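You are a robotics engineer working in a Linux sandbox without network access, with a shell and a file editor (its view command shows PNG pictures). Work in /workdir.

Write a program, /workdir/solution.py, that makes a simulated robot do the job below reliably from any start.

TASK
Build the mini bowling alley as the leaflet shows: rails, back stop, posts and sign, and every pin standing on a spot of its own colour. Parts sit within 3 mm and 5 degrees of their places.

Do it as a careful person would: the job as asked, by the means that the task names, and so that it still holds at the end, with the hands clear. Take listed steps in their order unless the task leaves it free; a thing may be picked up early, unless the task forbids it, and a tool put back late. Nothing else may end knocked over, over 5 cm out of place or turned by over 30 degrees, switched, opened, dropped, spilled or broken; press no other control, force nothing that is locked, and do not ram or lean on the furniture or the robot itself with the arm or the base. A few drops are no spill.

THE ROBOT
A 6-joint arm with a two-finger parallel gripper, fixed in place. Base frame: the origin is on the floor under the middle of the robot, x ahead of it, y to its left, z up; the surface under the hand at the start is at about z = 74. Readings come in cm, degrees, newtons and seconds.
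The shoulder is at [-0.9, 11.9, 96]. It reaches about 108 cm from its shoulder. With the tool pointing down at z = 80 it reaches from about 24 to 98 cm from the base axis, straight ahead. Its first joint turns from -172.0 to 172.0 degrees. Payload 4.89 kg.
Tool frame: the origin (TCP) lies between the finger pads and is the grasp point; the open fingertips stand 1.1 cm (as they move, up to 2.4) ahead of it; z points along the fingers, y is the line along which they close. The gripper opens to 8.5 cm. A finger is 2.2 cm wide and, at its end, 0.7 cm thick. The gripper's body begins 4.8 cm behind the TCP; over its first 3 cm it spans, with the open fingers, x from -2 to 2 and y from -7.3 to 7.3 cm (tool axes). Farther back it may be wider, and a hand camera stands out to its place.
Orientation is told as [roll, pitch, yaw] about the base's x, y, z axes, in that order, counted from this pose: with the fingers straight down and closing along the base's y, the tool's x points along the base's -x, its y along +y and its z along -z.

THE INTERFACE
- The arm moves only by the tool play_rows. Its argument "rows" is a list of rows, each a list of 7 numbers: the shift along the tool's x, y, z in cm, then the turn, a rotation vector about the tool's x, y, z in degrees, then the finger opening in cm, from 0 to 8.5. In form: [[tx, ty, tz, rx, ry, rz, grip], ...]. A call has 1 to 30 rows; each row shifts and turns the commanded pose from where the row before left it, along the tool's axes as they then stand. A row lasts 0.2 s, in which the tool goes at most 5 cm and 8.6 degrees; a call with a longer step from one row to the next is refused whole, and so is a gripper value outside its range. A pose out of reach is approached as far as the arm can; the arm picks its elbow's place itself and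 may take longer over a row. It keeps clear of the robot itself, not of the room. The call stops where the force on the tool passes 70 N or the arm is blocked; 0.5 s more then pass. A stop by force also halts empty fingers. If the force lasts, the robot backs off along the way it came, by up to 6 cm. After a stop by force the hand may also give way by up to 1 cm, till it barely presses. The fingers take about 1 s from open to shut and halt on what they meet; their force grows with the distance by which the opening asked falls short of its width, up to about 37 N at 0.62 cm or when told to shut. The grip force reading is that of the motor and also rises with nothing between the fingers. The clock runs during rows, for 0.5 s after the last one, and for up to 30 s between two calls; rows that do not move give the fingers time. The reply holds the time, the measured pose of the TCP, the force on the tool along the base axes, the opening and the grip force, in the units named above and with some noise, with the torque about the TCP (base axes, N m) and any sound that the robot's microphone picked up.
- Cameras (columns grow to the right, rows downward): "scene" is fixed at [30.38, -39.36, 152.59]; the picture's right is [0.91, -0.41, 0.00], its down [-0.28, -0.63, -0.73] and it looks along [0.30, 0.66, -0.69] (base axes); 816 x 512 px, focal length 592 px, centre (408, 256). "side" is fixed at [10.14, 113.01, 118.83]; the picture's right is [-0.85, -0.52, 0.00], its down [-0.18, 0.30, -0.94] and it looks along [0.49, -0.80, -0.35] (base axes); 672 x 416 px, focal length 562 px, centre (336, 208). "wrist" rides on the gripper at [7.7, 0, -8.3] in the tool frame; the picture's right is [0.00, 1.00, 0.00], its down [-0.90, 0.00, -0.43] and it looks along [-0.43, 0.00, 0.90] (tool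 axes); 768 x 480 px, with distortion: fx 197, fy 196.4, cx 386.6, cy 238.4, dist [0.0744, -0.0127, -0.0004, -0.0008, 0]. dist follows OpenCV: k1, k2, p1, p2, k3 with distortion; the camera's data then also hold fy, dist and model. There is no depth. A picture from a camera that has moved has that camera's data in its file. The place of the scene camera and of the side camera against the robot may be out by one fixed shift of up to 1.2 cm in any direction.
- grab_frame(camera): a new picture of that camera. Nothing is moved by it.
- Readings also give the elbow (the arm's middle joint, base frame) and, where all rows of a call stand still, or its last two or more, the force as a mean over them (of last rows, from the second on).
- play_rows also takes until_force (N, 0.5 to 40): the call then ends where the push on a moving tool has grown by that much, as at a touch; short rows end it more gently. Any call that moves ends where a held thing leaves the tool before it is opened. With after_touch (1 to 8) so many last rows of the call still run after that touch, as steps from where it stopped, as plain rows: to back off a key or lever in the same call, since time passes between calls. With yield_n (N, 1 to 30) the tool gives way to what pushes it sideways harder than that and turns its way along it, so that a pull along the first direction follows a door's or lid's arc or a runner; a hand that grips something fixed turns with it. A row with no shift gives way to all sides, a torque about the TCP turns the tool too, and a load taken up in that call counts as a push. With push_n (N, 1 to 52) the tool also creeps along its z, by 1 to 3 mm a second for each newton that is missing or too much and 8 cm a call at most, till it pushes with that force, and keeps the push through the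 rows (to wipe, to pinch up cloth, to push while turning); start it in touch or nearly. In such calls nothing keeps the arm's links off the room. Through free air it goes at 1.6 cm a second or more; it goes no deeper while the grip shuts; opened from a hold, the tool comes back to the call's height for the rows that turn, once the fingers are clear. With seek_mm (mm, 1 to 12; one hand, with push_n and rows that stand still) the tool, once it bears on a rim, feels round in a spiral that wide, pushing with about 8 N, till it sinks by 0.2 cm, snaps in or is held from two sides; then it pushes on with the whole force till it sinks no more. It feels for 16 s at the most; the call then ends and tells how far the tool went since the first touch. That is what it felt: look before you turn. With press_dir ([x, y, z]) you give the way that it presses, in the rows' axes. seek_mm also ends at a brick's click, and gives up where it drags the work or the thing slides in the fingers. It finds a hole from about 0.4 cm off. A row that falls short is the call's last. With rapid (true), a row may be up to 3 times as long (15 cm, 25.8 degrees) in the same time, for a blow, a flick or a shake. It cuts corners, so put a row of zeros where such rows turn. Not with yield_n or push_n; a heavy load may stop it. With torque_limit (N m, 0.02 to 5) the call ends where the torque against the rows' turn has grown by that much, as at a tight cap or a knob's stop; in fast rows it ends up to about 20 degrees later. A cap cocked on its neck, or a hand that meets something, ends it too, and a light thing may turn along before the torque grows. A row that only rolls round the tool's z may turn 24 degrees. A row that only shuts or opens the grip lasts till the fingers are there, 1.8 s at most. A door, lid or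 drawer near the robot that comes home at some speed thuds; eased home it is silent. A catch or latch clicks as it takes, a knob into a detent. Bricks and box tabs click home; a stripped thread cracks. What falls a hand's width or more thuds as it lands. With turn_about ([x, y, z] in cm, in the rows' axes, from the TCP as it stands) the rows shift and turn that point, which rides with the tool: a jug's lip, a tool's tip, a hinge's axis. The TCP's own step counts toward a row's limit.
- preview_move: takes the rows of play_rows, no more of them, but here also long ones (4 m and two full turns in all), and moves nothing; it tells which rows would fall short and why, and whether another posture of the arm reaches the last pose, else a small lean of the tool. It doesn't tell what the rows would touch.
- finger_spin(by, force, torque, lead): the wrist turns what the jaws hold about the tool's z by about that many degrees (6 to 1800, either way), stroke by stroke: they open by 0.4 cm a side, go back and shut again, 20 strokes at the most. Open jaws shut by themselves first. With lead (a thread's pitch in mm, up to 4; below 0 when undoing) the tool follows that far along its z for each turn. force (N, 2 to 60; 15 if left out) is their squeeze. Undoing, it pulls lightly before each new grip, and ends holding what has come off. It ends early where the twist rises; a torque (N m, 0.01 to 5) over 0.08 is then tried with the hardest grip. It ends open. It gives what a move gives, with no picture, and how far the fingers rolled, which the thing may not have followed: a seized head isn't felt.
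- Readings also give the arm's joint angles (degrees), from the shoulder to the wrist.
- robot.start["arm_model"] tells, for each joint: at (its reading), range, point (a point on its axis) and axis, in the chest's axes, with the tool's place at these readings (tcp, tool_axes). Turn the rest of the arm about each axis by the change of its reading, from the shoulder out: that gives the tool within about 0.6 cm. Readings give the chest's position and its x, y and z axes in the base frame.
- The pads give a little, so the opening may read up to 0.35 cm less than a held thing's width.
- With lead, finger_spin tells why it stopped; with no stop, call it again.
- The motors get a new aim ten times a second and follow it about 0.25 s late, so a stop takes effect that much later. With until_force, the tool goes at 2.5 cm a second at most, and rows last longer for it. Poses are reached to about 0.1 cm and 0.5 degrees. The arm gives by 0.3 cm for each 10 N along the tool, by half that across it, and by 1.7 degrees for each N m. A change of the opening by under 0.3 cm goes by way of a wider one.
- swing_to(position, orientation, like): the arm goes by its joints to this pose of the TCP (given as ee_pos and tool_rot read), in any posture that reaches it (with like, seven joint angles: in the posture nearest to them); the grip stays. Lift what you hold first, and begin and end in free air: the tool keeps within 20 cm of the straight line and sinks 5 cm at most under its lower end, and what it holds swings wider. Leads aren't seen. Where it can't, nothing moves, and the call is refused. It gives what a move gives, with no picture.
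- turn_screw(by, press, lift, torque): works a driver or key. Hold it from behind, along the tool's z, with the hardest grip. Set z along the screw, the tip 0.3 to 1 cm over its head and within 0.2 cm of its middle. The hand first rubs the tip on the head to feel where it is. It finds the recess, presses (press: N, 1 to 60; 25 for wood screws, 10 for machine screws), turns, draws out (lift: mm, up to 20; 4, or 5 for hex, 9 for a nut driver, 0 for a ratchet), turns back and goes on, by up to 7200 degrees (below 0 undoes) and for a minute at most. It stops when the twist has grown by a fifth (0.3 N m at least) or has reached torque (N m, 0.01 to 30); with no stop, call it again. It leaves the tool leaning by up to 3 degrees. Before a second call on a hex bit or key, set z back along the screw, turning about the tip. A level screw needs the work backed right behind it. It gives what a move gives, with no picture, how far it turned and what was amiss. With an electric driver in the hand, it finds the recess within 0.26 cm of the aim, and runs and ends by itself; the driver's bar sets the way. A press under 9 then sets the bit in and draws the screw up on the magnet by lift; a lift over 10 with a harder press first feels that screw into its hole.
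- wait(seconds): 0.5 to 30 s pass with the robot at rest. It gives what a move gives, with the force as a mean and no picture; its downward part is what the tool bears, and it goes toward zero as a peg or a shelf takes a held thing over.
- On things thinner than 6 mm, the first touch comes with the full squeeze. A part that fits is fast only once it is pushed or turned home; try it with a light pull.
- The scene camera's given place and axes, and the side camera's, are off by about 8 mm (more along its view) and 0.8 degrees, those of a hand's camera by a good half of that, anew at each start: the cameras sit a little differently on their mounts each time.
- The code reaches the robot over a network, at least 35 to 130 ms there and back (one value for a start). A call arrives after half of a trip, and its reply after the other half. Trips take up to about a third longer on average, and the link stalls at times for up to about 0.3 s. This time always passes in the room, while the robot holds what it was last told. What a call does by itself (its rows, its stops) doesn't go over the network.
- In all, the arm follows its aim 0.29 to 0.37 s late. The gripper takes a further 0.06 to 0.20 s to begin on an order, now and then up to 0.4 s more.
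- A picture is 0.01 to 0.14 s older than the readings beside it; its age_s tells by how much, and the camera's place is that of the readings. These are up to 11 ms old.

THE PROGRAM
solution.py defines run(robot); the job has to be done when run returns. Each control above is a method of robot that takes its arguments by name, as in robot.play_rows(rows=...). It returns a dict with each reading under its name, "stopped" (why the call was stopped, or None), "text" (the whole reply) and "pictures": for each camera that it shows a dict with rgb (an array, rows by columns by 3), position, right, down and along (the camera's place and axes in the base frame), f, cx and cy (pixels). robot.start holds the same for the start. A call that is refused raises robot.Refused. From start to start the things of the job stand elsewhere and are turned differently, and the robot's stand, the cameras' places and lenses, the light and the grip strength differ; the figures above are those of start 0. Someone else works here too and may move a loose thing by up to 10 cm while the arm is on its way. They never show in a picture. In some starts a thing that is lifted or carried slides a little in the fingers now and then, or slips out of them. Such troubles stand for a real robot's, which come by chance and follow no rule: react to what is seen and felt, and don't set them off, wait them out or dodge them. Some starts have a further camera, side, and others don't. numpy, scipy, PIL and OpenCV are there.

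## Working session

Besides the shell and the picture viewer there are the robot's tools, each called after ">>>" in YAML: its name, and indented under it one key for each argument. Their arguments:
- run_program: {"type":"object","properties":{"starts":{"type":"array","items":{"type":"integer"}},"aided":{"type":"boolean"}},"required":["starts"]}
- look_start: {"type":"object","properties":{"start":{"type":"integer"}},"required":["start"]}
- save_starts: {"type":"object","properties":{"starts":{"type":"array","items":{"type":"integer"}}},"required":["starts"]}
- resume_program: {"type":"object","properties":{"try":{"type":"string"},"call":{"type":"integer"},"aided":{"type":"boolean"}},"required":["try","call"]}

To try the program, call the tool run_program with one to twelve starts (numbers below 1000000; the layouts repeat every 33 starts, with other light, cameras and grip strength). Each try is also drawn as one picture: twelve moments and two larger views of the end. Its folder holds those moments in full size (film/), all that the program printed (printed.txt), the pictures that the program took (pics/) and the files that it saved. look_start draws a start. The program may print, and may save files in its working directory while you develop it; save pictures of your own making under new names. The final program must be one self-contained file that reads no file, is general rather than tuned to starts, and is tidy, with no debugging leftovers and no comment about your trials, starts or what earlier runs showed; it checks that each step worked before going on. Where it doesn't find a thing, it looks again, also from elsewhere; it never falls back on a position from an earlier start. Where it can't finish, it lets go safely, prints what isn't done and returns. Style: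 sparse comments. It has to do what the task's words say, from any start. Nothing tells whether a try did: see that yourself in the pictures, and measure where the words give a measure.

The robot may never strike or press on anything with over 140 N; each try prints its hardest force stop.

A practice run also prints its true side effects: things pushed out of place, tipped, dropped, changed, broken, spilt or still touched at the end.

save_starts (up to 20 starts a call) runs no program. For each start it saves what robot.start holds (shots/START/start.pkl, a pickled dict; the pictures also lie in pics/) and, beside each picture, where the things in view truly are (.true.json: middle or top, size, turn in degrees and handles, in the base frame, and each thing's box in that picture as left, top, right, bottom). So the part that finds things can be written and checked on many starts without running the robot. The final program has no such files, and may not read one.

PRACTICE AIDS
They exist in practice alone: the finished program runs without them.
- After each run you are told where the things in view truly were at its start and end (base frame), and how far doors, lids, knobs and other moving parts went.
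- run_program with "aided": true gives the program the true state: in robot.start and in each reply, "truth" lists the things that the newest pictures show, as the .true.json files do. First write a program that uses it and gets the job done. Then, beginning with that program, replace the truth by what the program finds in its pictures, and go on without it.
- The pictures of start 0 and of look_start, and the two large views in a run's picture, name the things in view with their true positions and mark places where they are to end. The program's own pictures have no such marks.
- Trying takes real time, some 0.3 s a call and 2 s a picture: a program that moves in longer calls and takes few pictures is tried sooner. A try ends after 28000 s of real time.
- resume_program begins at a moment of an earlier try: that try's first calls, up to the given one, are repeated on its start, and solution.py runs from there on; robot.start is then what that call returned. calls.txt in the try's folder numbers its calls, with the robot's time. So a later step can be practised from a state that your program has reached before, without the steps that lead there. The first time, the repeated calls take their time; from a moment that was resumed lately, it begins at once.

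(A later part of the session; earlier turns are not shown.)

```bash
cd /workdir; cat p/10_base.py p/20_arm.py
```

```text
"""Builds the mini bowling alley: rails, back stop, posts, sign, then the pins from the rear row to the front.

Lengths are in cm and angles in degrees. The lane's frame lies in the middle of the board's face, with y toward the
foul line and z up.
"""
import itertools
from collections import namedtuple

import cv2
import numpy as np
from scipy.ndimage import find_objects, label, uniform_filter1d
from scipy.optimize import least_squares
from scipy.spatial.transform import Rotation

X, Y, Z = np.eye(3)
TABLE, MAT = 74.0, 74.9
ROWS = ('blue', 'green', 'yellow', 'red')


class Trouble(Exception):
    """A step that could not be done."""


# ---------------------------------------------------------------- geometry

def unit(v):
    v = np.asarray(v, float)
    return v / np.maximum(np.linalg.norm(v, axis=-1, keepdims=True), 1e-9)


def norm(v):
    return np.linalg.norm(v, axis=-1)


def turn(rotvec):
    return Rotation.from_rotvec(np.array(rotvec, float), degrees=True).as_matrix()


def rotvec_of(R):
    return Rotation.from_matrix(R).as_rotvec(degrees=True)


def heading(angle):
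    a = np.radians(angle)
    return np.stack([np.cos(a), np.sin(a), np.zeros_like(a)], -1)


def bearing(v):
    return np.degrees(np.arctan2(v[..., 1], v[..., 0]))


def angle_between(a, b):
    return np.degrees(np.arccos(np.clip(unit(a) @ unit(b), -1, 1)))


def wrapped(angle):
    return (angle + 180) % 360 - 180


def axes(z, x):
    """The rotation with this z axis whose x axis is nearest to x."""
    z = unit(z)
    y = unit(np.cross(z, x))
    return np.stack([np.cross(y, z), y, z], -1)


def swing(a, b):
    """The shortest rotation vector that takes direction a to b."""
    return unit(np.cross(a, b)) * angle_between(a, b)


def grid(*ranges):
    return np.stack(np.meshgrid(*ranges, indexing='ij'), -1)


class Pose:
    def __init__(self, p=(0, 0, 0), R=np.eye(3)):
        self.p, self.R = np.array(p, float), np.array(R, float)
        self.x, self.y, self.z = self.R.T

    def __matmul__(self, other):
        return Pose(self.at(other.p), self.R @ other.R)

    def at(self, local):
        return self.p + np.asarray(local, float) @ self.R.T

    def local(self, world):
        return (np.asarray(world, float) - self.p) @ self.R

    def inverse(self):
        return Pose(-self.p @ self.R, self.R.T)

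    def moved(self, shift):
        return Pose(self.p + shift, self.R)

    def varied(self, v):
        return self @ Pose(v[:3], turn(v[3:6]))


# ---------------------------------------------------------------- pictures

def strength(chroma, colour):
    """How strongly each pixel has this colour: about 1 on the paint itself, about 0 or less elsewhere."""
    u, v = chroma[..., 0], chroma[..., 1]
    if colour == 'red':
        return u - np.abs(v)
    if colour == 'yellow':
        return 1.3 * -v - 4 * np.maximum(u + 0.15 * v, 0) - 1.6 * np.maximum(-u - 0.1, 0)
    if colour == 'green':
        return 1.5 * np.minimum(-u, -v)
    if colour == 'blue':
        return 1.5 * np.minimum(-u, v)
    if colour == 'teal':
        return -u - 2 * np.abs(v)
    return 2.5 * np.minimum(u, -v) - 2.5 * np.maximum(np.abs(u + v) - 0.3, 0)


def paint(chroma, colour):
    return np.clip((strength(chroma, colour) - 0.25) / 0.3, 0, 1)


def open_to(chroma, colour):
    """Where no paint of another colour may hide a thing of this colour."""
    return 1 - np.max([paint(chroma, other) for other in ROWS if other != colour], 0)


def tones(rgb):
    """Brightness and two hues, scaled so that a faint change of hue counts."""
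    red, green, blue = np.moveaxis(np.log(rgb + 12), -1, 0)
    return np.stack([(red + green + blue) / 3, red - blue, 2 * (red + blue - 2 * green)], -1)


class View:
    """A picture with its lens and its place."""

    def __init__(self, picture):
        self.rgb = picture['rgb'].astype(np.float32)
        R = np.array([picture['right'], picture['down'], picture['along']], float).T
        self.pose = Pose(picture['position'], Rotation.from_matrix(R).as_matrix())
        self.focal = np.array([picture['f'], picture.get('fy', picture['f'])], float)
        self.centre = np.array([picture['cx'], picture['cy']], float)
        self.dist = np.array(picture.get('dist', np.zeros(5)), float)
        self.clear = np.zeros(self.rgb.shape[:2], np.float32)
        self.clear[3:-3, 3:-3] = 1
        self.tool = None
        self._chroma = None

    def pixel(self, points):
        q = self.pose.local(points)
        depth = np.maximum(q[..., 2], 1e-2)
        x, y = q[..., 0] / depth, q[..., 1] / depth
        k1, k2, p1, p2, k3 = self.dist
        r2 = np.minimum(x * x + y * y, 5.0)
        gain = 1 + r2 * (k1 + r2 * (k2 + r2 * k3))
        xy = np.clip(x * y, -5, 5)
        return np.stack([x * gain + 2 * p1 * xy + p2 * (r2 + 2 * np.minimum(x * x, 5)),
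                         y * gain + 2 * p2 * xy + p1 * (r2 + 2 * np.minimum(y * y, 5))], -1) * self.focal + self.centre

    def ray(self, pixels):
        pixels = np.asarray(pixels, float)
        K = np.array([[self.focal[0], 0, self.centre[0]], [0, self.focal[1], self.centre[1]], [0, 0, 1]])
        flat = cv2.undistortPointsIter(pixels.reshape(-1, 1, 2), K, self.dist, None, None, (3, 30, 1e-7))
        flat = flat.reshape(pixels.shape)
        return unit(np.concatenate([flat, np.ones_like(flat[..., :1])], -1)) @ self.pose.R.T

    def sample(self, image, points):
        return sample(image, self.pixel(points))

    def sees(self, points):
        return self.sample(self.clear, points) > 0.99

    @property
    def chroma(self):
        """Log ratios of red and of blue to green, with the colour cast taken out."""
        if self._chroma is None:
            f = np.log(cv2.GaussianBlur(self.rgb, (0, 0), 0.7) + 4)
            c = f[..., [0, 2]] - f[..., [1]]
            pale = (self.clear > 0) & (f[..., 1] > 4.2) & (np.abs(c[..., 0] - c[..., 1] + 0.03) < 0.22) \
                & (np.abs(c).max(-1) < 0.3)
            self._chroma = c - (np.median(c[pale], 0) if pale.sum() > 500 else np.float32(0.07))
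        return self._chroma

    def paint(self, colour, points):
        return paint(self.sample(self.chroma, points), colour)

    def speckle(self):
        """Marks fine two-way texture, such as the flutes in a cardboard edge."""
        corners = np.sqrt(np.abs(cv2.cornerMinEigenVal(cv2.GaussianBlur(np.log(self.rgb[..., 0] + 12), (0, 0), 0.5), 5)))
        floor = 2 * np.median(corners)
        return np.clip((corners - floor) / (floor + 0.03), 0, 1)

    def lines(self, direction):
        """Marks edges that run along this direction in space, faint ones too."""
        rays = self.pose.p + self.ray(grid(*(np.linspace(0, side - 1, 25) for side in self.clear.shape))[..., ::-1])
        run = cv2.resize(unit(self.pixel(rays + 1e-3 * direction) - self.pixel(rays)).astype(np.float32), self.clear.shape[::-1])
        right, down = np.gradient(cv2.GaussianBlur(tones(self.rgb), (0, 0), 1.0), axis=(1, 0))
        along, total = (cv2.GaussianBlur(energy.sum(-1), (0, 0), 1.0)
                        for energy in ((right * run[..., :1] + down * run[..., 1:]) ** 2, right ** 2 + down ** 2))
        return np.clip(3 * (total - 2 * along) / (total + 6 * np.median(total)), 0, 1)

    def straight_map(self):
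        """For each pixel of a picture without distortion, its place in this one."""
        rows, columns = self.clear.shape
        flat = (grid(np.arange(rows), np.arange(columns))[..., ::-1] - self.centre) / self.focal
        return self.pixel(self.pose.at(np.dstack([flat, np.ones((rows, columns))]))).astype(np.float32)


class Volume:
    """The mean, over the views that see it, of some picture's value at each cell over a patch of the table."""
    CELL = 0.4

    def __init__(self, views, value, frame, size, weight=lambda view: view.clear):
        self.frame = frame.moved(-frame.R @ [size[0] / 2, size[1] / 2, 0] - frame.p[2] * Z)
        self.shape = tuple(int(side / self.CELL) for side in size)
        straight = views[0].straight_map()
        self.images = [(view, cv2.remap(np.dstack([value(view) * trust, trust]), straight, None, cv2.INTER_LINEAR))
                       for view, trust in zip(views, map(weight, views))]
        self.levels, self.quorum = {}, min(2.5, 0.7 * len(views))

    def level(self, z):
        key = int(round(z / self.CELL))
        if key not in self.levels:
            total = np.zeros(self.shape + (2,), np.float32)
            for view, image in self.images:
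                H = view.pose.R.T @ np.c_[self.frame.y * self.CELL, self.frame.x * self.CELL,
                                          self.frame.at(key * self.CELL * Z) - view.pose.p]
                if view.pose.p[2] > z + 3:
                    H[:2] = H[:2] * view.focal[:, None] + view.centre[:, None] * H[2]
                    total += cv2.warpPerspective(image, H, self.shape[::-1], flags=cv2.INTER_LINEAR | cv2.WARP_INVERSE_MAP)
            self.levels[key] = total[..., 0] / np.maximum(total[..., 1], self.quorum)
        return self.levels[key]

    def search(self, points, weights, angles, heights, least, apart=2.0):
        """Yields (score, pose) where the weighted points of a model score at least `least`, the best first."""
        pad = int(norm(points[:, :2]).max() / self.CELL) + 2
        poses = [Pose(height * Z, turn(angle * Z)) for height in heights for angle in angles]
        padded, best, which = {}, np.full(self.shape, -1, np.float32), np.zeros(self.shape, int)
        for index, pose in enumerate(poses):
            score = np.zeros(self.shape, np.float32)
            for (i, j, k), weight in zip(np.round(pose.at(points) / self.CELL).astype(int) + [pad, pad, 0], weights):
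                if k not in padded:
                    padded[k] = np.pad(self.level(k * self.CELL), pad)
                score = cv2.scaleAdd(padded[k][i:i + self.shape[0], j:j + self.shape[1]], float(weight), score)
            which[score > best] = index
            best = np.maximum(best, score)
        while best.max() >= least:
            cell = peak(best)
            pose = poses[which[cell]].moved(np.r_[cell, 0] * self.CELL)
            yield float(best[cell]), self.frame @ pose
            for x, y, _ in np.round(pose.at(np.r_[points[weights > 0], [[0, 0, 0]]]) / self.CELL).astype(int):
                cv2.circle(best, (int(y), int(x)), int(apart / self.CELL), -1, -1)


def nearest_views(views, point, count=6):
    near = [view for view in views if view.sees(point) and norm(view.pose.p - point) < 50]
    return sorted(near, key=lambda view: norm(view.pose.p - point))[:count]


def sample(image, pixels):
    flat = np.clip(pixels, -1e4, 1e4).reshape(-1, 2).astype(np.float32)
    padded = np.zeros(((len(flat) // 1024 + 1) * 1024, 2), np.float32)
    padded[:len(flat)] = flat
    values = cv2.remap(image, padded.reshape(-1, 1024, 2), None, cv2.INTER_LINEAR)
    return values.reshape(-1, *image.shape[2:])[:len(flat)].reshape(pixels.shape[:-1] + image.shape[2:])


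def disc(radius):
    r = int(np.ceil(radius))
    return (norm(grid(np.arange(-r, r + 1), np.arange(-r, r + 1))) <= radius).astype(np.float32)


def shifted(image, by):
    """The image as seen from cells that lie `by` farther on."""
    return cv2.warpAffine(image, np.float32([[1, 0, -by[1]], [0, 1, -by[0]]]), image.shape[1::-1])


def peak(scores):
    return np.unravel_index(np.argmax(scores), scores.shape)


def robust_solve(design, target, scale, prior, start):
    """Least squares that shrugs off outliers; `prior` is how far each unknown, begun at `start`, may stray."""
    weight = np.ones(len(target))
    for spread in scale * np.array([4, 2, 1, 1]):
        A = np.r_[design * weight[:, None] / scale, np.diag(1 / np.asarray(prior, float))]
        v = np.linalg.lstsq(A, np.r_[target * weight / scale, -np.asarray(start) / prior], rcond=None)[0]
        weight = 1 / np.sqrt(1 + ((design @ v - target) / spread) ** 2)
    return v, np.abs(design @ v - target)


def meet(origins, rays):
    """The point nearest to these rays, and its distance from each."""
    across = np.eye(3) - rays[:, :, None] * rays[:, None, :]
    point = np.linalg.lstsq(across.sum(0), np.einsum('nij,nj->i', across, origins), rcond=None)[0]
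    return point, norm(np.cross(point - origins, rays))


def find_circle(view, centre, radius, spans, least=0.7, slack=0.1):
    """The middle of a level disc near `centre`, at the same height, or None."""
    ring = heading(np.arange(0, 360, 7.5))
    design = np.c_[ring[:, :2], np.ones(len(ring))]
    centre = np.array(centre, float)
    for span in spans:
        radii = np.linspace(radius - span, radius + span, 31)
        pixels = view.pixel(centre + ring[:, None] * radii[:, None])
        if sample(view.clear, pixels).min() < 0.99:
            return None
        colours = sample(view.rgb, pixels)
        inner, outer = np.median(colours[:, :4].mean(1), 0), colours[:, -4:].mean(1, keepdims=True)
        contrast = norm(inner - outer)
        inside = np.clip(((colours - outer) * (inner - outer)).sum(-1) / (contrast ** 2 + 1), -0.1, 1.1)
        edge = radii[0] + (inside.sum(1) - 0.5) * (radii[1] - radii[0])
        weight = usable = (contrast[:, 0] > 18).astype(float)
        for _ in range(5):
            fit = np.linalg.lstsq(np.r_[design * weight[:, None], [Z]], np.r_[edge * weight, radius], rcond=None)[0]
            miss = np.abs(design @ fit - edge)
            weight = usable / np.sqrt(1 + (miss / 0.03) ** 2)
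        centre[:2] += fit[:2]
    return centre if np.mean(usable * (miss < 0.07)) > least and abs(fit[2] - radius) < slack else None


# ---------------------------------------------------------------- the arm

FINGER_BALLS = 22
PAD = np.array([0, 0, 1.0])


def fingertip(opening):
    """How far the fingertips stand ahead of the TCP."""
    return np.interp(opening, [0, 2, 4, 6, 7.5, 8.5], [2.4, 2.4, 2.25, 1.9, 1.5, 1.1])


def hand_balls(opening):
    """The hand as balls (x, y, z, radius) in the tool's frame; the fingers come first."""
    half, tip = opening / 2, fingertip(opening)
    balls = []
    for side in (-1, 1):
        balls += [(x, side * (half + 0.35), tip - 0.35, 0.35) for x in (-0.75, 0, 0.75)]
        balls += [(x, side * (half + 0.55), tip - z, 0.55) for x in (-0.6, 0.6) for z in (1.1, 1.9, 2.7, 3.5)]
    for side in (-1, 1):
        balls += [(x, side * (half + 1.9), tip - z, 1.15) for x in (-0.6, 0.6) for z in (4.6, 5.9)]
        balls += [(x, side * y, z, 1.5) for x in (-0.5, 0.5) for y in (2.6, 4.8 + half / 4) for z in (-6.0, -7.8)]
    balls += [(0, y, -6.8, 2.0) for y in (-1.5, 1.5)]
    balls += [(0, 0, z, 4.2) for z in (-11, -14, -17, -20)]
    balls += [(x, y, -8.6, 1.9) for x in (5.2, 7.8) for y in (-1.2, 1.2)]
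    balls += [(-4.3, y, -8.4, 1.8) for y in (-1, 1)]
    return np.array(balls, float)


class Kinematics:
    """Closed-form reach of the six-joint arm, with its sizes taken from the arm's model."""

    def __init__(self, start):
        model = start['arm_model']
        chest = Pose(start['chest position'], np.array(start['chest axes']).T)
        base, shoulder, _, elbow, wrist, _, flange = chest.at(model['point'])
        side, down = np.array(model['axis'])[[1, 6]] @ chest.R.T
        tcp = chest.at(model['tcp'])
        self.base = np.r_[base[:2], shoulder[2]]
        self.length = (tcp - wrist) @ down
        centre = tcp - self.length * down
        self.lateral = (centre - base) @ side
        self.link = norm(np.cross(centre - wrist, side))
        upper, lower = norm(np.cross(elbow - shoulder, side)), norm(np.cross(wrist - elbow, side))
        self.span = 23.0, upper + lower - 1.0
        self.roll_zero = 0.0
        self.roll_zero = model['at'][6] - self.solve(tcp, chest.R @ np.array(model['tool_axes']).T)[2]
        self.roll_limit = model['range'][6][1] - 4

    def solve(self, p, R):
        """Reach to spare, the first and the last joint's angles, and the two wrist housings' places."""
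        z, y = R[..., 2], R[..., 1]
        centre = p - self.length * z
        out = centre - self.base
        first = bearing(out) - np.degrees(np.arcsin(np.minimum(self.lateral / norm(out[..., :2]), 1)))
        side = heading(first + 90)
        link = unit(np.cross(z, side))
        housing = centre - self.link * link
        stretch = norm(np.cross(housing - self.base, side))
        spare = np.minimum(self.span[1] - stretch, stretch - self.span[0])
        spare = np.minimum(spare, 40 * (0.88 - np.abs((z * side).sum(-1))))
        roll = np.degrees(np.arctan2((y * link).sum(-1), (y * np.cross(link, z)).sum(-1)))
        return spare, first, wrapped(roll + self.roll_zero), np.stack([centre, housing, housing - 9 * side], -2)

    def spare(self, p, R):
        spare, _, roll, _ = self.solve(p, R)
        return np.minimum(spare, (self.roll_limit - np.abs(roll)) / 2)

    def between(self, a, b, count):
        """Poses from a to b, turning the way that keeps the last joint within its range."""
        lean = swing(a.z, b.z)
        twist = rotvec_of((turn(lean) @ a.R).T @ b.R)[2]
        (_, first_a, roll_a, _), (_, first_b, roll_b, _) = self.solve(a.p, a.R), self.solve(b.p, b.R)
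        twist += 360 * np.round((roll_b - roll_a - wrapped(first_b - first_a) - twist) / 360)
        t = np.linspace(0, 1, count + 1)[1:, None]
        return a.p + t * (b.p - a.p), turn(t * lean) @ a.R @ turn(t * twist * Z), norm(lean) + abs(twist)


class Arm:
    def __init__(self, robot):
        self.robot = robot
        self.kin = Kinematics(robot.start)
        self.read(robot.start)
        self.aim, self.checks, self.grip = self.pose, 1, min(self.opening, 8.5)
        self.mount = self.pose.inverse() @ View(robot.start['pictures']['wrist']).pose

    def read(self, reply):
        R = Rotation.from_euler('xyz', reply['tool_rot'], degrees=True).as_matrix() @ np.diag([-1.0, 1.0, -1.0])
        self.pose = Pose(reply['ee_pos'], R)
        self.opening, self.force = reply['opening'], np.array(reply['ft_force'])
        self.stopped = reply.get('stopped')

    def play(self, rows, **options):
        rows = [[*map(float, row), float(self.grip)] for row in rows]
        self.read(self.robot.play_rows(rows=rows, **options))

    def move(self, *goals, step=3.0, force=None):
        """Goes straight through these poses. Returns False where a touch or a stop ended the move."""
        rows, at = [], self.aim
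        for goal in goals:
            sweep = self.kin.between(at, goal, 1)[2]
            count = int(max(norm(goal.p - at.p) / step, sweep / min(7.0, 4 * step))) + 1
            for p, R in zip(*self.kin.between(at, goal, count)[:2]):
                rows.append((np.r_[at.local(p), rotvec_of(at.R.T @ R)], Pose(p, R)))
                at = rows[-1][1]
            rows += [] if force else [(np.zeros(6), at)]
        for i in range(0, len(rows), 30):
            part = rows[i:i + 30]
            self.play([row for row, _ in part], **({'until_force': force} if force else {}))
            if self.stopped:
                self.aim = self.stop_place([self.aim] + [pose for _, pose in part]) if force else self.pose
                self.checks = min(self.checks, 3 if force else 0)
                return False
            self.aim = part[-1][1]
        if not force:
            self.settle_aim()
        return True

    def stop_place(self, way):
        places = []
        for a, b in zip(way, way[1:]):
            along = unit(b.p - a.p)
            places.append(a.moved(along * np.clip((self.pose.p - a.p) @ along, -0.5, norm(b.p - a.p))))
        return min(places, key=lambda place: norm(place.p - self.pose.p))

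    def settle_aim(self):
        """Draws the pose taken for commanded toward the measured one, which scatters about it."""
        off = np.r_[self.aim.local(self.pose.p), rotvec_of(self.aim.R.T @ self.pose.R)]
        self.checks = 1 if norm(off[:3]) > 0.45 or norm(off[3:]) > 1.0 else min(self.checks + 1, 6)
        self.aim = self.aim.varied(off / self.checks)

    def feel_for_gap(self, push, width):
        self.play(np.zeros((5, 6)), push_n=push, seek_mm=width, press_dir=(-Z @ self.aim.R).tolist())
        self.aim, self.checks = self.pose, 0

    def hand(self, opening):
        self.grip = opening
        self.play(np.zeros((1, 6)))

    def picture(self):
        view = View(self.robot.grab_frame(camera='wrist')['pictures']['wrist'])
        view.tool, view.pose = self.pose, self.pose @ self.mount
        half, tip = self.opening / 2, fingertip(self.opening)
        for side in (-1, 1):
            finger = [(x, side * (half + y), z) for x in (-1.4, 1.4) for y in (-0.3, 1.4) for z in (tip + 0.3, -2)]
            links = [(1.6, side * (half + y), z) for y in (-0.5, 3.6) for z in (tip - 3.6, tip - 5)]
            links += [(x, side * y, -6) for x in (-1, 2.4) for y in (0.5, 8)]
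            palm = [(x, side * y, z) for x, z in ((-1, -4.6), (2.2, -4.6), (3, -9)) for y in (0, 8)]
            for corners in (finger, links, palm):
                outline = cv2.convexHull(view.pixel(self.pose.at(corners)).astype(np.int32))
                cv2.fillConvexPoly(view.clear, outline, 0)
        return view
```

```bash
cd /workdir; cat p/30_lane.py; sed -n 1,250p p/40_parts.py
```

```text
# ---------------------------------------------------------------- the lane

SPOTS = np.array([(4.5 * (i - (3 - row) / 2), -12.88 + 3.897 * row, 0) for row in range(4) for i in range(4 - row)])
SPOT_COLOURS = [ROWS[row] for row in range(4) for _ in range(4 - row)]
SPOT_RADIUS = 1.65
LANE_RISE = 2.3
GROOVE_X, GROOVE_MIDDLE, GROOVE_DEPTH = 9.8, 0.73, 0.9
HOLE_X, HOLE_Y, HOLE_DEPTH = 7.0, -20.0, 3.0
SLOT_Y = -16.75
LANE_BOXES = (((-11, -22, -2), (11, 22, 0)), ((-9, -21.3, 0), (9, -18.7, HOLE_DEPTH)))
SLEEVE_DEPTH = 4.05
MAT_SPAN = -11.8, 21.0, 43.0


def search_lane(view, middle, reach, cell):
    """The best match of the spots' pattern in a picture, as (score from 0 to 1, the lane's pose)."""
    steps = np.arange(-reach, reach, cell)
    points = grid(middle[0] + steps, middle[1] + steps, [middle[2]])[:, :, 0]
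    chroma, clear = view.sample(view.chroma, points), view.sample(view.clear, points)
    inner = disc(1.2 / cell)
    outer = disc(2.7 / cell)
    gap = disc(2.0 / cell)
    outer -= np.pad(gap, (len(outer) - len(gap)) // 2)
    maps = {}
    for colour in ROWS:
        within, around = (cv2.filter2D(paint(chroma, colour) * clear, -1, mask / mask.sum()) for mask in (inner, outer))
        maps[colour] = np.maximum(within - 1.5 * around, 0)
    hub, best = SPOTS.mean(0), (0.0, None)
    for angle in np.arange(0, 360, 8 * cell):
        R = turn(angle * Z)
        score = sum(shifted(maps[colour], R @ (spot - hub) / cell) for spot, colour in zip(SPOTS, SPOT_COLOURS))
        if score.max() / len(SPOTS) > best[0]:
            best = score.max() / len(SPOTS), Pose(points[peak(score)] - R @ hub, R)
    return best


def spot_pixels(view, lane, slack=0.1):
    """The indices and the pixels of the spots that show whole."""
    found = [(i, find_circle(view, spot, SPOT_RADIUS, (0.5,) * 3, slack=slack)) for i, spot in enumerate(lane.at(SPOTS))]
    found = [(i, centre) for i, centre in found if centre is not None and view.paint(SPOT_COLOURS[i], centre) > 0.5]
    return [i for i, _ in found], view.pixel(np.reshape([centre for _, centre in found], (-1, 3)))


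def calibrate(views, lanes, mount):
    """Fits the camera's place on the hand and the lane's pose to the spots in several views."""
    lane = lanes[0]
    for slack in (0.35, 0.1):
        seen = [spot_pixels(view, guess, slack) for view, guess in zip(views, lanes)]

        def misses(v):
            spots = lane.varied(np.r_[v[6:9], 0, 0, v[9]]).at(SPOTS)
            for view in views:
                view.pose = view.tool @ mount.varied(v[:6])
            return np.concatenate([(view.pixel(spots[which]) - pixels).ravel()
                                   for view, (which, pixels) in zip(views, seen)] + [0.1 * v[:6]])

        fit = least_squares(misses, np.zeros(10), loss='soft_l1', f_scale=0.3)
        error = np.sqrt(np.mean(misses(fit.x) ** 2))
        mount, lane = mount.varied(fit.x[:6]), lane.varied(np.r_[fit.x[6:9], 0, 0, fit.x[9]])
        lanes = [lane] * len(views)
    good = sum(len(which) >= 6 for which, _ in seen) >= 4 and error < 0.6
    return (mount, lane) if good else None


def track_lane(views, lane):
    """The lane's pose after a small shift on the table, or None where too few spots show."""
    for _ in range(2):
        seen = [(view, *spot_pixels(view, lane)) for view in views]
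        if len({i for _, which, _ in seen for i in which}) < 4:
            return None

        def misses(v):
            spots = lane.varied([v[0], v[1], 0, 0, 0, v[2]]).at(SPOTS)
            return np.concatenate([(view.pixel(spots[which]) - pixels).ravel() for view, which, pixels in seen])

        v = least_squares(misses, np.zeros(3), loss='soft_l1', f_scale=0.3).x
        lane = lane.varied([v[0], v[1], 0, 0, 0, v[2]])
    return lane


# ---------------------------------------------------------------- the parts

class Solid:
    """A box, rounded by a radius, that the hand keeps clear of."""

    def __init__(self, pose, low, high, radius=0.0):
        low, high = np.array(low, float), np.array(high, float)
        self.pose, self.half, self.radius = pose @ Pose((low + high) / 2), (high - low) / 2, radius

    def distance(self, points):
        q = np.abs(self.pose.local(points)) - self.half
        return norm(np.maximum(q, 0)) + np.minimum(q.max(-1), 0) - self.radius


def askew(pose):
    return pose.z[2] < 0.965 or abs(pose.x[2]) > 0.1


def nudge(pose, pivot, v):
    """The pose shifted by v[:3] and turned by v[3:6] about `pivot`, all in its own axes."""
    return pose @ Pose(pivot + v[:3], turn(v[3:6])) @ Pose(-pivot)


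def motion_rows(points, normals, pivot):
    """How far points move along their normals with each part of a nudge."""
    return np.c_[normals, np.radians(np.cross(points - pivot, normals))]


def fit_edges(edges, views, pose, prior, pivot, spans):
    """The pose near this one that best matches a part's edges in these views, and what share of them they confirm."""
    total = np.zeros(7)
    for span in spans:
        points, normals, offsets, clean = map(np.concatenate, zip(*(edges(view, pose, span) for view in views)))
        if clean.sum() < 12:
            return pose, 0.0
        design = np.c_[motion_rows(points, normals, pivot), np.ones(len(offsets))][clean]
        v, miss = robust_solve(design, offsets[clean], 0.05, np.r_[prior, 0.02], total)
        pose, total[:6] = nudge(pose, pivot, v), total[:6] + v[:6]
    return pose, np.sum(miss < 0.12) / len(clean)


class Rod:
    """A turned part. Its frame lies in the middle of its foot, with z along its axis."""

    def __init__(self, name, colour, outline, holds, proof, stripes=(-1, -1)):
        self.name, self.colour, self.holds, self.proof, self.stripes = name, colour, holds, proof, stripes
        self.outline = np.array(outline, float)
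        self.length, self.radius = self.outline[-1, 1], self.outline[:, 0].max()
        edges = np.diff(self.outline, axis=0)
        slopes = bearing(edges) - 90
        rings = []
        for start, edge, slope, after in zip(self.outline, edges, slopes, np.r_[slopes[1:], 90]):
            rings += [(*(start + t * edge), slope) for t in np.linspace(0, 1, int(norm(edge) / 0.3) + 2)]
            rings += [(*(start + edge), a) for a in np.arange(slope, after, 12)[1:]]
        r, h, slope = (column[:, None, None] for column in np.array(rings).T)
        around = heading(np.arange(0, 360, 7.5))
        self.skin = r * around + h * Z
        self.normals = np.cos(np.radians(slope)) * around + np.sin(np.radians(slope)) * Z

    def width(self, h):
        return 2 * np.interp(h, self.outline[1:-1, 1], self.outline[1:-1, 0])

    def plain(self, h):
        return (h < self.stripes[0]) | (h > self.stripes[1])

    def grip(self, hold, tilt):
        """The tool's pose in the part's frame, for a hand that holds it at this height and leans this far from its axis."""
        R = turn(tilt * Y) @ axes(-Z, X)
        depth = max(1.3 * np.cos(np.radians(tilt)), 1.1)
        return Pose(hold * Z - (fingertip(0) - depth) * R[:, 2], R)

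    def balls(self):
        h = np.linspace(0.6 * self.radius, self.length - 0.5, 9)
        return np.c_[0 * h, 0 * h, h, np.maximum(self.width(h), self.width(h + 1)) / 2]

    def solids(self, pose):
        body = self.outline[self.outline[:, 0] > 0.9 * self.radius, 1].max()
        top = self.width(self.length - 0.6) / 2
        return [Solid(pose, 0.5 * self.radius * Z, (body - 0.4) * Z, self.radius),
                Solid(pose, (body - 0.4) * Z, (self.length - 0.4) * Z, top + 0.05)]

    def edges(self, view, pose, span):
        """The outline's points in sight, their normals, how far out from them an edge shows, and if it is a clean one."""
        eye = pose.local(view.pose.p)
        facing = ((self.skin - eye) * self.normals).sum(-1) > 0
        rim = facing != np.roll(facing, 1, 1)
        rim[1:] |= facing[1:] != facing[:-1]
        rim &= self.plain(self.skin[..., 2])
        points, normals = self.skin[rim], self.normals[rim]
        keep = np.unique(np.round(view.pixel(pose.at(points)) / 2) @ [1e4, 1], return_index=True)[1]
        points, rays = points[keep], unit(points[keep] - eye)
        normals = unit(normals[keep] - rays * (normals[keep] * rays).sum(-1, keepdims=True))
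        sight = points + 0.3 * normals - eye
        h = np.linspace(0, self.length, 18)
        crossings = eye + sight[:, None] * ((h - eye[2]) / (sight[:, 2:] + 1e-9))[..., None]
        outermost = (norm(crossings[..., :2]) > self.width(h) / 2).all(1)
        points, normals = points[outermost], normals[outermost]
        t = np.arange(-min(span, 0.9 * self.radius), span + 0.01, 0.04)
        pixels = view.pixel(pose.at(points[:, None] + normals[:, None] * t[:, None]))
        painted = paint(sample(view.chroma, pixels), self.colour)
        rough = t[np.argmax(np.cumsum(painted - 0.5, 1), 1)]
        slope = (np.gradient(sample(view.rgb, pixels), axis=1) ** 2).sum(-1) + 1e-6
        slope *= np.exp(-((t - rough[:, None]) / 0.2) ** 2)
        inner = t < rough[:, None]
        clean = (inner.sum(1) > 2) & (rough < span - 0.1) & (np.abs(painted - inner).mean(1) < 0.2)
        seen = sample(view.clear, pixels).min(1) > 0.99
        return points[seen], normals[seen], (slope @ t / slope.sum(1))[seen], clean[seen]

    def fit(self, views, pose, prior, pivot=None):
        pivot = self.length / 2 * Z if pivot is None else pivot
        return fit_edges(self.edges, views, pose, np.r_[prior, 1e-3], pivot, (0.9, 0.6, 0.45))

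    def locate_held(self, view, pose, pivot, first):
        """The pose in the fingers, in which the part may have turned a little about the pads, or None."""
        pose, support = self.fit([view], pose, (0.2, 0.08, 0.03, 0.5, 2.0), pivot)
        return pose if support > 0.5 else None

    def fit_top(self, views, pose):
        return pose, 0.0

    def cover(self, view, pose):
        """What share of the part's inside shows its colour, or None where too little of it is in sight."""
        h = np.linspace(0.7, self.length - 0.5, 14)
        h = h[self.plain(h), None]
        across = unit(np.cross(pose.z, pose.p - view.pose.p))
        points = np.concatenate([pose.p + h * pose.z + side * 0.3 * self.width(h) * across for side in (-1, 0, 1)])
        free = view.sees(points) & (open_to(view.sample(view.chroma, points), self.colour) > 0.7)
        return np.mean(view.paint(self.colour, points[free]) > 0.5) if free.mean() > 0.35 else None

    def search(self, volume, lying, floors, least, most=12):
        h = np.linspace(0.8, self.length - 0.7, 9)
        h = h[self.plain(h) & (lying or h > self.length - 8)]
        if lying:
            model = Pose((-self.length / 2, 0, self.radius), axes(X, Z))
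            ring, angles = np.array([Y, -Y]), np.arange(0, 360, 10)
        else:
            model, ring, angles = Pose(), heading(np.arange(0, 360, 60)), [0]
        around = (h[:, None] * Z + ring[:, None] * (self.width(h)[:, None] / 2 + 0.9)).reshape(-1, 3)
        beyond = np.array([self.length + 1.0, -1.0][:1 + lying])[:, None] * Z
        points = model.at(np.r_[h[:, None] * Z, around, beyond])
        weights = np.r_[np.full(len(h), 1 / len(h)), np.full(len(around), -0.5 / len(around)), np.full(len(beyond), -0.1)]
        return [(score, pose @ model) for score, pose in
                itertools.islice(volume.search(points, weights, angles, floors, least, apart=1.7), most)]


class Pin(Rod):
    RINGS = np.array([2.55, 3.05, 3.45, 3.8, 4.3])

    def fit_top(self, views, pose):
        """The pose of a standing pin, told by its flat top, and how well the views agree on it."""
        top = pose.at((self.length - 0.03) * Z)
        found = [(view, find_circle(view, top, 0.885, (0.5, 0.35, 0.25, 0.25), least=0.6))
                 for view in views if angle_between(view.pose.p - top, Z) < 60]
        shifts = np.array([centre - top for view, centre in found if centre is not None and norm(centre - top) < 0.9
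                           and strength(view.sample(view.chroma, centre), self.colour) > 0.12])
        if len(shifts) == 0:
            return pose, 0.0
        misses = norm(shifts - np.median(shifts, 0))
        if np.sum(misses < 0.15) < max(min(len(views), 2), len(shifts) / 2):
            return pose, 0.0
        return pose.moved(shifts[misses < 0.15].mean(0)), 1 - np.minimum(misses, 0.3).mean()

    def locate_held(self, view, pose, pivot, first):
        """The pose in the fingers, told by the two white rings, or None. Small turns are left to the touch and to a later look."""
        pitches, scores = np.arange(-100, 100, 0.5), []
        for pitch in pitches:
            guess = nudge(pose, pivot, np.r_[0, 0, 0, pitch * Y])
            around = heading(bearing(guess.local(view.pose.p)) + np.arange(-40, 41, 10))
            colours = view.sample(view.rgb, guess.at(self.radius * around + self.RINGS[:, None, None] * Z))
            white = np.log(colours.min(-1) + 8).mean(1)
            scores.append(white[1::2].min() - white[::2].mean() - np.ptp(white[::2]) / 3)
        scores = np.array(scores)
        if scores[np.abs(pitches) < 7].max() > max(0.08, 0.6 * scores.max()):
            return pose
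        return nudge(pose, pivot, np.r_[0, 0, 0, pitches[np.argmax(scores)] * Y]) if scores.max() > 0.2 else None


Grip = namedtuple('Grip', 'liking entry tool gauge opening across rise', defaults=[False, 0 * Z])


class Panel:
    """A cardboard part. Its frame lies in the middle of its lower edge, with x along it and z up."""
    FLUTE, GAUGE = 0.765, 0.48

    def __init__(self, name, top_line, ends, crests, travel, push, slack, holds, slots=(), thickness=0.3):
        self.name, self.top_line, self.holds, self.thickness = name, np.array(top_line, float), holds, thickness
        self.half, self.height = self.top_line[-1, 0], self.top_line[0, 1]
        self.ends, self.travel, self.push, self.slack = np.array(ends), travel, push, slack
        self.crests = np.interp(np.arange(max(crests) + 1), list(crests), list(crests.values()))
        corners, stretches = np.r_[self.top_line, [(self.half, 0), (-self.half, 0)], self.top_line[:1]], []
        for a, b in [*zip(corners, corners[1:]), *np.array(slots)]:
            run = unit(b - a) * min(norm(b - a) - 0.6, 2.3)
            count = int(norm(b - a) / (3.5 if a[1] == b[1] else 1.4)) + 1
            stretches += [(middle, run) for middle in np.linspace(a + 0.7 * run, b - 0.7 * run, count)]
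        self.outline, self.runs = np.insert(stretches, 1, 0, axis=-1).swapaxes(0, 1)

    def top(self, s, w=0.0):
        s, w = np.broadcast_arrays(s, w)
        return np.stack([s, w, np.interp(s, *self.top_line.T)], -1)

    def balls(self):
        top = self.top(np.linspace(-self.half, self.half, int(self.half) + 2))
        return np.c_[np.r_[top, top * [1, 1, 0] + 0.3 * Z], np.full(2 * len(top), self.thickness / 2 + 0.15)]

    def solids(self, pose):
        spans = zip(self.top_line, self.top_line[1:])
        return [Solid(pose, (a[0], 0, 0), (b[0], 0, max(a[1], b[1])), self.thickness / 2) for a, b in spans]

    def levelled(self, pose):
        """The upright pose with the same middle of the top edge."""
        return Pose(pose.at(self.top(0.0)), axes(Z, pose.x)) @ Pose(-self.top(0.0))

    def grips(self, pose):
        """The ways to take the part, in its frame. If it leans, the hand pinches it at `entry` and rolls it up as it rises."""
        if not askew(pose):
            tools = [(0.1 * (depth - side), Pose(self.top(self.holds[0]) - depth * Z, axes(-Z, side * X)))
                     for side, depth in itertools.product((-1, 1), (0.1, 1.0))]
            return [Grip(liking, tool, tool, self.GAUGE, self.GAUGE + 1.5) for liking, tool in tools]
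        grips = self.grips_across(pose) if pose.z[2] < 0.6 else []
        for side, s, slant, bite in itertools.product((-1, 1), self.holds, (0, 15, 30, 42, 52), (1.9, 1.45, 1.0)):
            top, tangent = self.top(s), np.tan(np.radians(slant))
            tool = Pose(top + (fingertip(0) - bite) * Z, axes(-Z, side * X))
            roll = turn(-np.sign(pose.y[2]) * slant * X)
            R = roll @ tool.R
            entry = Pose(top - bite / 2 * np.hypot(1, tangent) * Z + (bite / 2 - fingertip(0)) * R[:, 2], R)
            liking = 0.6 * (bite - 1.9) - (slant / 90) ** 2 - 0.02 * abs(s - self.holds[0]) - 0.1 * side
            grips.append(Grip(liking, entry, tool, self.GAUGE, self.GAUGE + 0.9 + bite * tangent, False, roll @ top - top))
        return grips

    def grips_across(self, pose):
        """Grips on the two long edges of a lying part, with the fingers square to it or upright."""
        grips, slope = [], np.degrees(np.arctan(pose.z[2] / pose.y[2]))
        for side, s, roll in itertools.product((-1, 1), self.holds, (0, slope)):
            width, R = self.top(s)[2], axes(-np.sign(pose.y[2]) * Y, side * X)
            middle, opening = np.array([s, 0, width / 2]), min(width + 1.2, 8.5)
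            reach = Pose((self.thickness / 2 - fingertip(opening)) * R[:, 2], R)
            entry = Pose(middle, turn(roll * X)) @ reach @ Pose(width / 2 * abs(np.sin(np.radians(roll))) * Z)
            if width in self.top_line[:, 1]:
                grips.append(Grip(-1 - abs(s) / 50, entry, Pose(middle) @ reach, width - 0.15, opening, True))
        return grips

    def search(self, speckle, least, roll=0, angles=None, top=2.5):
        """Yields (score, pose) where the flutes of the top edge show."""
        model = Pose(R=turn(roll * X))
        on = model.at(self.top(np.linspace(0.5 - self.half, self.half - 0.5, 16)))
        beside = np.r_[on[::3] + 1.6 * Y, on[1::3] - 1.6 * Y]
        beyond = model.at(self.top(np.outer([-1, 1], self.half + np.array([0.9, 1.8])).ravel()))
        weights = np.r_[np.full(16, 1 / 16), np.full(len(beside), -0.7 / len(beside)), np.full(4, -1 / 16)]
```

```bash
cd /workdir; sed -n 250,490p p/40_parts.py
```

```text
        weights = np.r_[np.full(16, 1 / 16), np.full(len(beside), -0.7 / len(beside)), np.full(4, -1 / 16)]
        angles = np.arange(0, 180 if self.height == self.top_line[-1, 1] else 360, 36 / self.half) if angles is None else angles
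        for score, pose in speckle.search(np.r_[on, beside, beyond], weights, angles, TABLE + np.arange(0, top, 0.4), least):
            yield score, pose @ model

    def search_flat(self, lines, roll, angles, floors):
        """Yields (score, pose) where the two long edges show."""
        model = Pose(R=turn(roll * X))
        top = self.top(np.linspace(0.5 - self.half, self.half - 0.5, 16))
        beyond = self.top(np.outer([-1, 1], self.half + np.array([0.9, 1.8])).ravel())
        points = np.r_[top, top * X, top[::2] * [1, 1, 0.3], top[1::2] * [1, 1, 0.7], beyond, beyond * X]
        weights = np.repeat([1 / 32, -1 / 16, -1 / 40], [32, 16, 8])
        for score, pose in lines.search(model.at(points), weights, angles, floors, 0.15, apart=1.0):
            yield score, pose @ model

    def edges(self, view, pose, span):
        """The outline's stretches in sight, their normals, how far out from them an edge shows, and if it is a clean one."""
        eye = pose.local(view.pose.p)
        normals = unit(np.cross(self.runs, self.outline - eye)) * np.sign(eye[1])
        t = np.arange(-span - 0.3, span + 0.31, 0.06)
        stretches = self.outline[:, None] + self.runs[:, None] * np.linspace(-0.46, 0.46, 12)[:, None]
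        pixels = view.pixel(pose.at(stretches[:, None] + (normals[:, None] * t[:, None])[:, :, None]))
        slope = uniform_filter1d(norm(np.gradient(tones(sample(view.rgb, pixels)).mean(2), axis=1)), 5, axis=1)
        best = np.argmax(np.minimum(slope, 0.05) * np.exp(-(t / (span + 0.2)) ** 2) + 0.01 * slope, 1)
        weight = slope ** 2 * (np.abs(t - t[best, None]) < 0.26) + 1e-14
        clean = slope[np.arange(len(best)), best] > 0.004 + 1.5 * np.percentile(slope, 20, axis=1)
        seen = (sample(view.clear, pixels).min((1, 2)) > 0.99) & (np.abs(unit(self.outline - eye)[:, 1]) > 0.2)
        return self.outline[seen], normals[seen], (weight @ t / weight.sum(1))[seen], clean[seen]

    def fit_face(self, views, pose):
        """The pose near this one that best matches the outline, and how well that and the face's colour confirm it."""
        def sight(view):
            rays = pose.local(view.pose.p) - self.outline
            return view.sees(pose.at(self.outline)) @ (np.minimum(np.abs(unit(rays)[:, 1]), 0.5) / norm(rays))

        def fit(guess):
            return fit_edges(self.edges, views, guess, (1, 1, 1, 15, 3, 3), self.top(0.0) / 2, (0.8, 0.5, 0.35, 0.35))

        views = sorted(views, key=sight)[-6:]
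        pose, support = fit(pose)
        if support > 0.45:
            pose, support = max((fit(pose @ Pose(shift * X)) for shift in (0, -1.4, 1.4)), key=lambda found: found[1])
        face = pose.at(self.top(np.linspace(2.5 - self.half, self.half - 2.5, 14))[:, None] * grid([1], [1], [0.25, 0.5, 0.75])[0])
        fitting = np.concatenate([self.coloured(view, face)[view.sees(face)] for view in views])
        return pose, support * fitting.sum() / max(len(fitting), 60)

    def coloured(self, view, points):
        return strength(view.sample(view.chroma, points), 'wood') > 0.15

    def sightings(self, view, pose, span):
        """Places along the top edge, and how far across from them the flutes show."""
        s = np.arange(self.ends[0] + 0.2, self.ends[1] - 0.2, self.FLUTE / 8)
        w = np.arange(-span - 0.3, span + 0.31, 0.05)
        pixels = view.pixel(pose.at(self.top(s[:, None], w)))
        light = np.sqrt(sample(view.rgb, pixels)[..., 0] + 8)
        seen = cv2.erode(sample(view.clear, pixels).min(1)[:, None], np.ones((9, 1))) > 0.99
        ripple = (light - cv2.blur(light, (1, 8))) * seen * np.exp(-2j * np.pi * s / self.FLUTE)[:, None]
        found = []
        for i in range(0, len(s) - 32, 12):
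            window = np.hanning(34)[1:-1] * seen[i:i + 32, 0]
            energy = np.abs(window @ ripple[i:i + 32] / 16) ** 2
            middle = np.argmax(np.convolve(energy, np.ones(7), 'same'))
            near = np.abs(w - w[middle]) < 0.33
            if window.sum() > 14 and abs(w[middle]) <= span and energy[near].mean() > 0.002 + 3 * np.median(energy[~near]):
                found.append((s[i + 16], energy[near] @ w[near] / energy[near].sum()))
        return np.reshape(found, (-1, 2)).T

    def line_up(self, view, pose, spans):
        """The pose moved across and turned to match the top edge in a view from straight over it, or None."""
        for span in spans:
            s, w = self.sightings(view, pose, span)
            if len(s) < 4:
                return None
            v, miss = robust_solve(np.c_[np.ones(len(s)), np.radians(s)], w, 0.05, (2, 10), (0, 0))
            pose = pose.varied([0, v[0], 0, 0, 0, v[1]])
        return pose if np.median(miss) < 0.08 else None

    def edge_points(self):
        return self.top(np.arange(*self.ends, self.FLUTE / 8)[:, None], np.array([-0.08, 0, 0.08]))

    def crests_shown(self, view, pose, options):
        """For each option of a nudge, how much brighter each flute's crest is than the troughs on its two sides."""
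        points = self.top(np.add.outer(self.crests, self.FLUTE * np.array([-0.5, 0, 0.5]))[..., None], np.array([-0.07, 0.07]))
        pixels = view.pixel(pose.at(nudged(points, self.top(0.0), options)))
        light = np.sqrt(sample(view.rgb[..., 0], pixels) + 8).mean(-1)
        return (light[..., 1:2] - light[..., ::2]) * (sample(view.clear, pixels[..., 1, :, :]) > 0.99)

    def ends_shown(self, view, pose, options):
        """For each option of a nudge, how much more the top edge stands out just within its ends than just beyond them."""
        along = self.ends[:, None] + np.outer([-1, 1], np.linspace(-0.7, 0.7, 14))
        points = pose.at(nudged(self.top(along[..., None], np.array([-0.4, 0.4, -0.1, 0, 0.1])), self.top(0.0), options))
        colours = np.sqrt(view.sample(view.rgb, points) + 8)
        beside = np.linspace(colours[..., :1, :], colours[..., 1:2, :], 5)
        unlike = norm(colours[..., 2:, :] - beside).min(0).mean(-1)
        within, beyond = unlike[..., :6].mean(-1), unlike[..., -6:].mean(-1)
        return ((within - beyond) / (within + beyond + 0.5) * view.sees(points).all((-2, -1))).mean(-1)

    def locate(self, views, pose):
        """The pose that matches the top edge in views from straight over it, or None.

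        The flutes fix it but for whole periods, which the ends then tell.
        """
        pose, pivot, found = self.levelled(pose), self.top(0.0), []
        sights = sorted(((view, self.line_up(view, pose, (0.5,)) or pose) for view in views), key=lambda sight: sight[0].pose.p @ pose.x)
        if (sights[-1][0].pose.p - sights[0][0].pose.p) @ pose.x < 4:
            return None

        def match(options):
            return np.mean([self.crests_shown(*sight, options) for sight in sights], (0, 2, 3)) - (options[:, 3] / 30) ** 2

        def likeness(options):
            return alike(*(flutes(view, frame.at(nudged(self.edge_points(), pivot, options))) for view, frame in (sights[0], sights[-1])))

        for rise in (-1.1, 0, 1.1):
            v, best = climb(match, np.arange(-0.33, 0.34, 0.13), [0], rise + np.arange(-0.49, 0.5, 0.14), np.arange(-6, 6.1, 10 / self.half))
            options = v + np.outer(np.arange(-4, 5), [self.FLUTE, 0, 0, 0])
            crests = np.mean([np.clip(3 * self.crests_shown(*sight, options).min(-1) / max(best, 1), 0, 1) for sight in sights], (0, 2))
            ends = np.mean([self.ends_shown(*sight, options) for sight in sights], 0)
            found += zip(crests + ends / 6 - norm(options[:, :3] * (0.5, 0, 1)) / 80, options)
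        merit, v = max(found, key=lambda option: option[0])
        around = np.array([-1, 0, 1])
        v = climb(match, v[0] + 0.05 * around, [0], v[2] + 0.08 * around, v[3] + 3 / self.half * around)[0]
        v, best = climb(likeness, v[:1], [0], v[2] + 0.1 * around, v[3] + 7 / self.half * around)
        return nudge(sights[0][1], pivot, np.r_[v[:3], v[3] * Y]) if merit > 0.8 and best > 0.7 else None

    def locate_held(self, view, pose, pivot, first):
        """The pose in the fingers, or None. `first` is the view and the pose from when the part was gripped."""
        first_view, first_pose = first
        pivot = np.r_[first_pose.local(first_view.pose.p)[0], pivot[1:]]
        edge = first_pose.local((self.line_up(first_view, first_pose, (0.4,)) or first_pose).at(self.edge_points()))
        edge = edge[(np.abs(edge[:, 0, 0] - pivot[0]) < 8) & first_view.sees(first_pose.at(edge)).all(1)]
        if len(edge) < 24:
            return None
        pattern = flutes(first_view, first_pose.at(edge))

        def likeness(options):
            return alike(pattern, flutes(view, pose.at(nudged(edge, pivot, options)))) - (options / (3, 3, 30, 60)) ** 2 @ np.ones(4)

        along = np.arange(-0.2, 0.21, 0.1)
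        v, best = climb(likeness, along, (-0.04, 0, 0.04), np.arange(-0.3, 0.31, 0.1), (-1.5, 0, 1.5))
        if best < 0.8:
            v, best = climb(likeness, along, (v[1], v[1] + 0.02), np.arange(-3.6, 1.5, 0.12), np.arange(-10, 10.1, 2.5))
        return nudge(pose, pivot, np.r_[v[0], 0, v[2], 0, v[3], 0]) if best > 0.5 else None


class BackStop(Panel):
    def coloured(self, view, points):
        return ~super().coloured(view, points) & (view.sample(view.rgb, points).max(-1) < np.median(view.rgb[::8, ::8]))


class Sign(Panel):
    """Where the sign lies flat, it is told by the white frame on its face and taken by its upper and lower edge."""
    MIDDLE, FRAME = 2.75 * Z, np.array([5.85, 0, 2.4])

    def grips_across(self, pose):
        grips = []
        for side, lean, along in itertools.product((-1, 1), (0, -15, 15, -30, 30, -42, 42), (0, -2.5, 2.5)):
            R = turn(lean * Z) @ axes(-np.sign(pose.y[2]) * Y, side * X)
            back = fingertip(self.height) + (1.1 * abs(R[0, 2]) - 0.55) / abs(R[1, 2])
            tool = Pose(self.MIDDLE + along * X - back * R[:, 2], R)
            grips.append(Grip(-abs(lean) / 100 - abs(along) / 20, tool, tool, self.height - 0.1, self.height + 1.4, True))
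        return grips

    def edges(self, view, pose, span):
        """The frame's points in sight, their normals, how far out from them its line shows, and if it is a clean one."""
        eye, along = pose.local(view.pose.p), np.linspace(-0.85, 0.85, 17)
        frame = np.array([(side, 0, t) for side in (-1, 1) for t in along[::2]] + [(t, 0, side) for side in (-1, 1) for t in along])
        points, normals = self.MIDDLE + self.FRAME * frame + 0.18 * np.sign(eye[1]) * Y, np.trunc(frame)
        t = np.arange(-span - 0.24, span + 0.25, 0.03)
        pixels = view.pixel(pose.at(points[:, None] + normals[:, None] * t[:, None]))
        light = np.sqrt(sample(view.rgb[..., 0], pixels) + 8)
        ridge = light[:, 8:-8] - np.maximum(light[:, :-16], light[:, 16:])
        weight = np.maximum(ridge - 0.6 * ridge.max(1, keepdims=True), 1e-9)
        normals[:, 1] = ((points - eye) * normals).sum(1) / (eye - points)[:, 1]
        seen = sample(view.clear, pixels).min(1) > 0.99
        return points[seen], normals[seen], (weight @ t[8:-8] / weight.sum(1))[seen], ridge.max(1)[seen] > 0.5

    def fit_face(self, views, pose):
        """The sleeves, which end short of the upper edge, tell which way up the sign lies."""
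        views = [view for view in nearest_views(views, pose.at(self.MIDDLE), 10) if abs(unit(pose.local(view.pose.p))[1]) > 0.4][:6]
        if len(views) < 2:
            return pose, 0.0
        pose, support = fit_edges(self.edges, views, pose, (1, 1, 1, 10, 10, 10), self.MIDDLE, (0.9, 0.6, 0.4, 0.25))
        probes = pose.at(grid([-7, 7], [0], [0.4, 1.8, 3.7, 5.1]))
        colours = np.array([view.sample(view.rgb, probes) for view in views])
        lower, _, upper = norm(np.diff(colours, axis=-2)).mean((0, 1, 2))
        return pose if upper > lower else nudge(pose, self.MIDDLE, np.r_[0, 0, 0, 180 * Y]), support

    def locate_held(self, view, pose, pivot, first):
        if abs(pose.local(view.pose.p)[1]) < 2:
            return super().locate_held(view, pose, pivot, first)
        pose, support = fit_edges(self.edges, [view], pose, (0.5, 0.3, 0.03, 1, 0.3, 3), self.MIDDLE, (0.9, 0.6, 0.4, 0.25))
        return pose if support > 0.6 else None


def nudged(points, pivot, options):
    """The points for each option of a shift and a pitch."""
    moved = (points - pivot).reshape(-1, 3) @ turn(-options[:, 3:] * Y) + pivot + options[:, None, :3]
    return moved.reshape(-1, *points.shape)


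def flutes(view, points):
    """The fine pattern along rows of points, and where it is in sight."""
    pixels = view.pixel(points)
    light = np.sqrt(sample(view.rgb[..., 0], pixels) + 8)
    return light - uniform_filter1d(light, 8, axis=-2), uniform_filter1d(sample(view.clear, pixels), 9, axis=-2) > 0.99


def alike(a, b):
    seen = a[1] & b[1]
    both, first, second = ((p * q * seen).sum((-2, -1)) for p, q in ((a[0], b[0]), (a[0], a[0]), (b[0], b[0])))
    return both / np.sqrt(first * second + 1e-6) * (seen.mean((-2, -1)) > 0.5)


def climb(merit, *ranges):
    """The option of highest merit on a grid, refined, and its merit."""
    options = grid(*ranges).reshape(-1, len(ranges))
    around = grid(*([0] if len(r) < 2 else (r[1] - r[0]) * np.arange(-1, 2) for r in ranges)).reshape(-1, len(ranges))
    for fineness in (0.5, 0.5, 0.25, 0.25, 0.1, 0):
        merits = merit(options)
        options = options[np.argmax(merits)] + fineness * around
    return options[0], merits.max()


PIN_OUTLINE = [(0, 0), (1.3, 0), (1.43, 0.15), (1.48, 4.0), (1.42, 4.6), (1.27, 5.2), (1.03, 5.85), (0.82, 6.4),
               (0.74, 6.85), (0.74, 7.25), (0.9, 7.27), (0.9, 8.4), (0.82, 8.5), (0, 8.5)]
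PINS = {colour: Pin(colour + ' pin', colour, PIN_OUTLINE, holds=(7.9, 1.6), proof=0.35, stripes=(2.3, 4.3)) for colour in ROWS}
POST = Rod('post', 'wood', [(0, 0), (0.4, 0), (0.5, 0.15), (0.5, 13.35), (0.4, 13.5), (0, 13.5)], holds=(10.8, 12.4, 8.8),
           proof=0.7)
RAIL = Panel('rail', [(-19.2, 6.1), (-6.7, 6.1), (2.9, 3.1), (19.2, 3.1)], ends=(-19.24, 18.6),
             crests={0: -16.42, 13: -6.48, 26: 3.1, 46: 18.42}, travel=GROOVE_DEPTH, push=5, slack=(0.27, 0.35, 0.25),
             holds=(-5.0, -7.8, -10.5, 4.5), slots=[[(-17.6, 3.6), (-17.6, 5.7)]])
BACK_STOP = BackStop('back stop', [(-11.4, 8.2), (11.4, 8.2)], ends=(-10.98, 10.98), crests={0: -10.72, 28: 10.72}, travel=5.3,
                     push=14, slack=(0.2, 0.45, 0.25), holds=(0.0, -3.5, 3.5),
                     slots=[[(x, 0.4), (x, 2.5)] for x in (-GROOVE_X, GROOVE_X)])
SIGN = Sign('sign', [(-7.8, 5.5), (7.8, 5.5)], ends=(-6.24, 6.24), crests={0: -5.64, 15: 5.64}, travel=SLEEVE_DEPTH, push=5,
            slack=(0.35, 0.35, 0.4), holds=(0.0, -3.0, 3.0), thickness=1.6)
```

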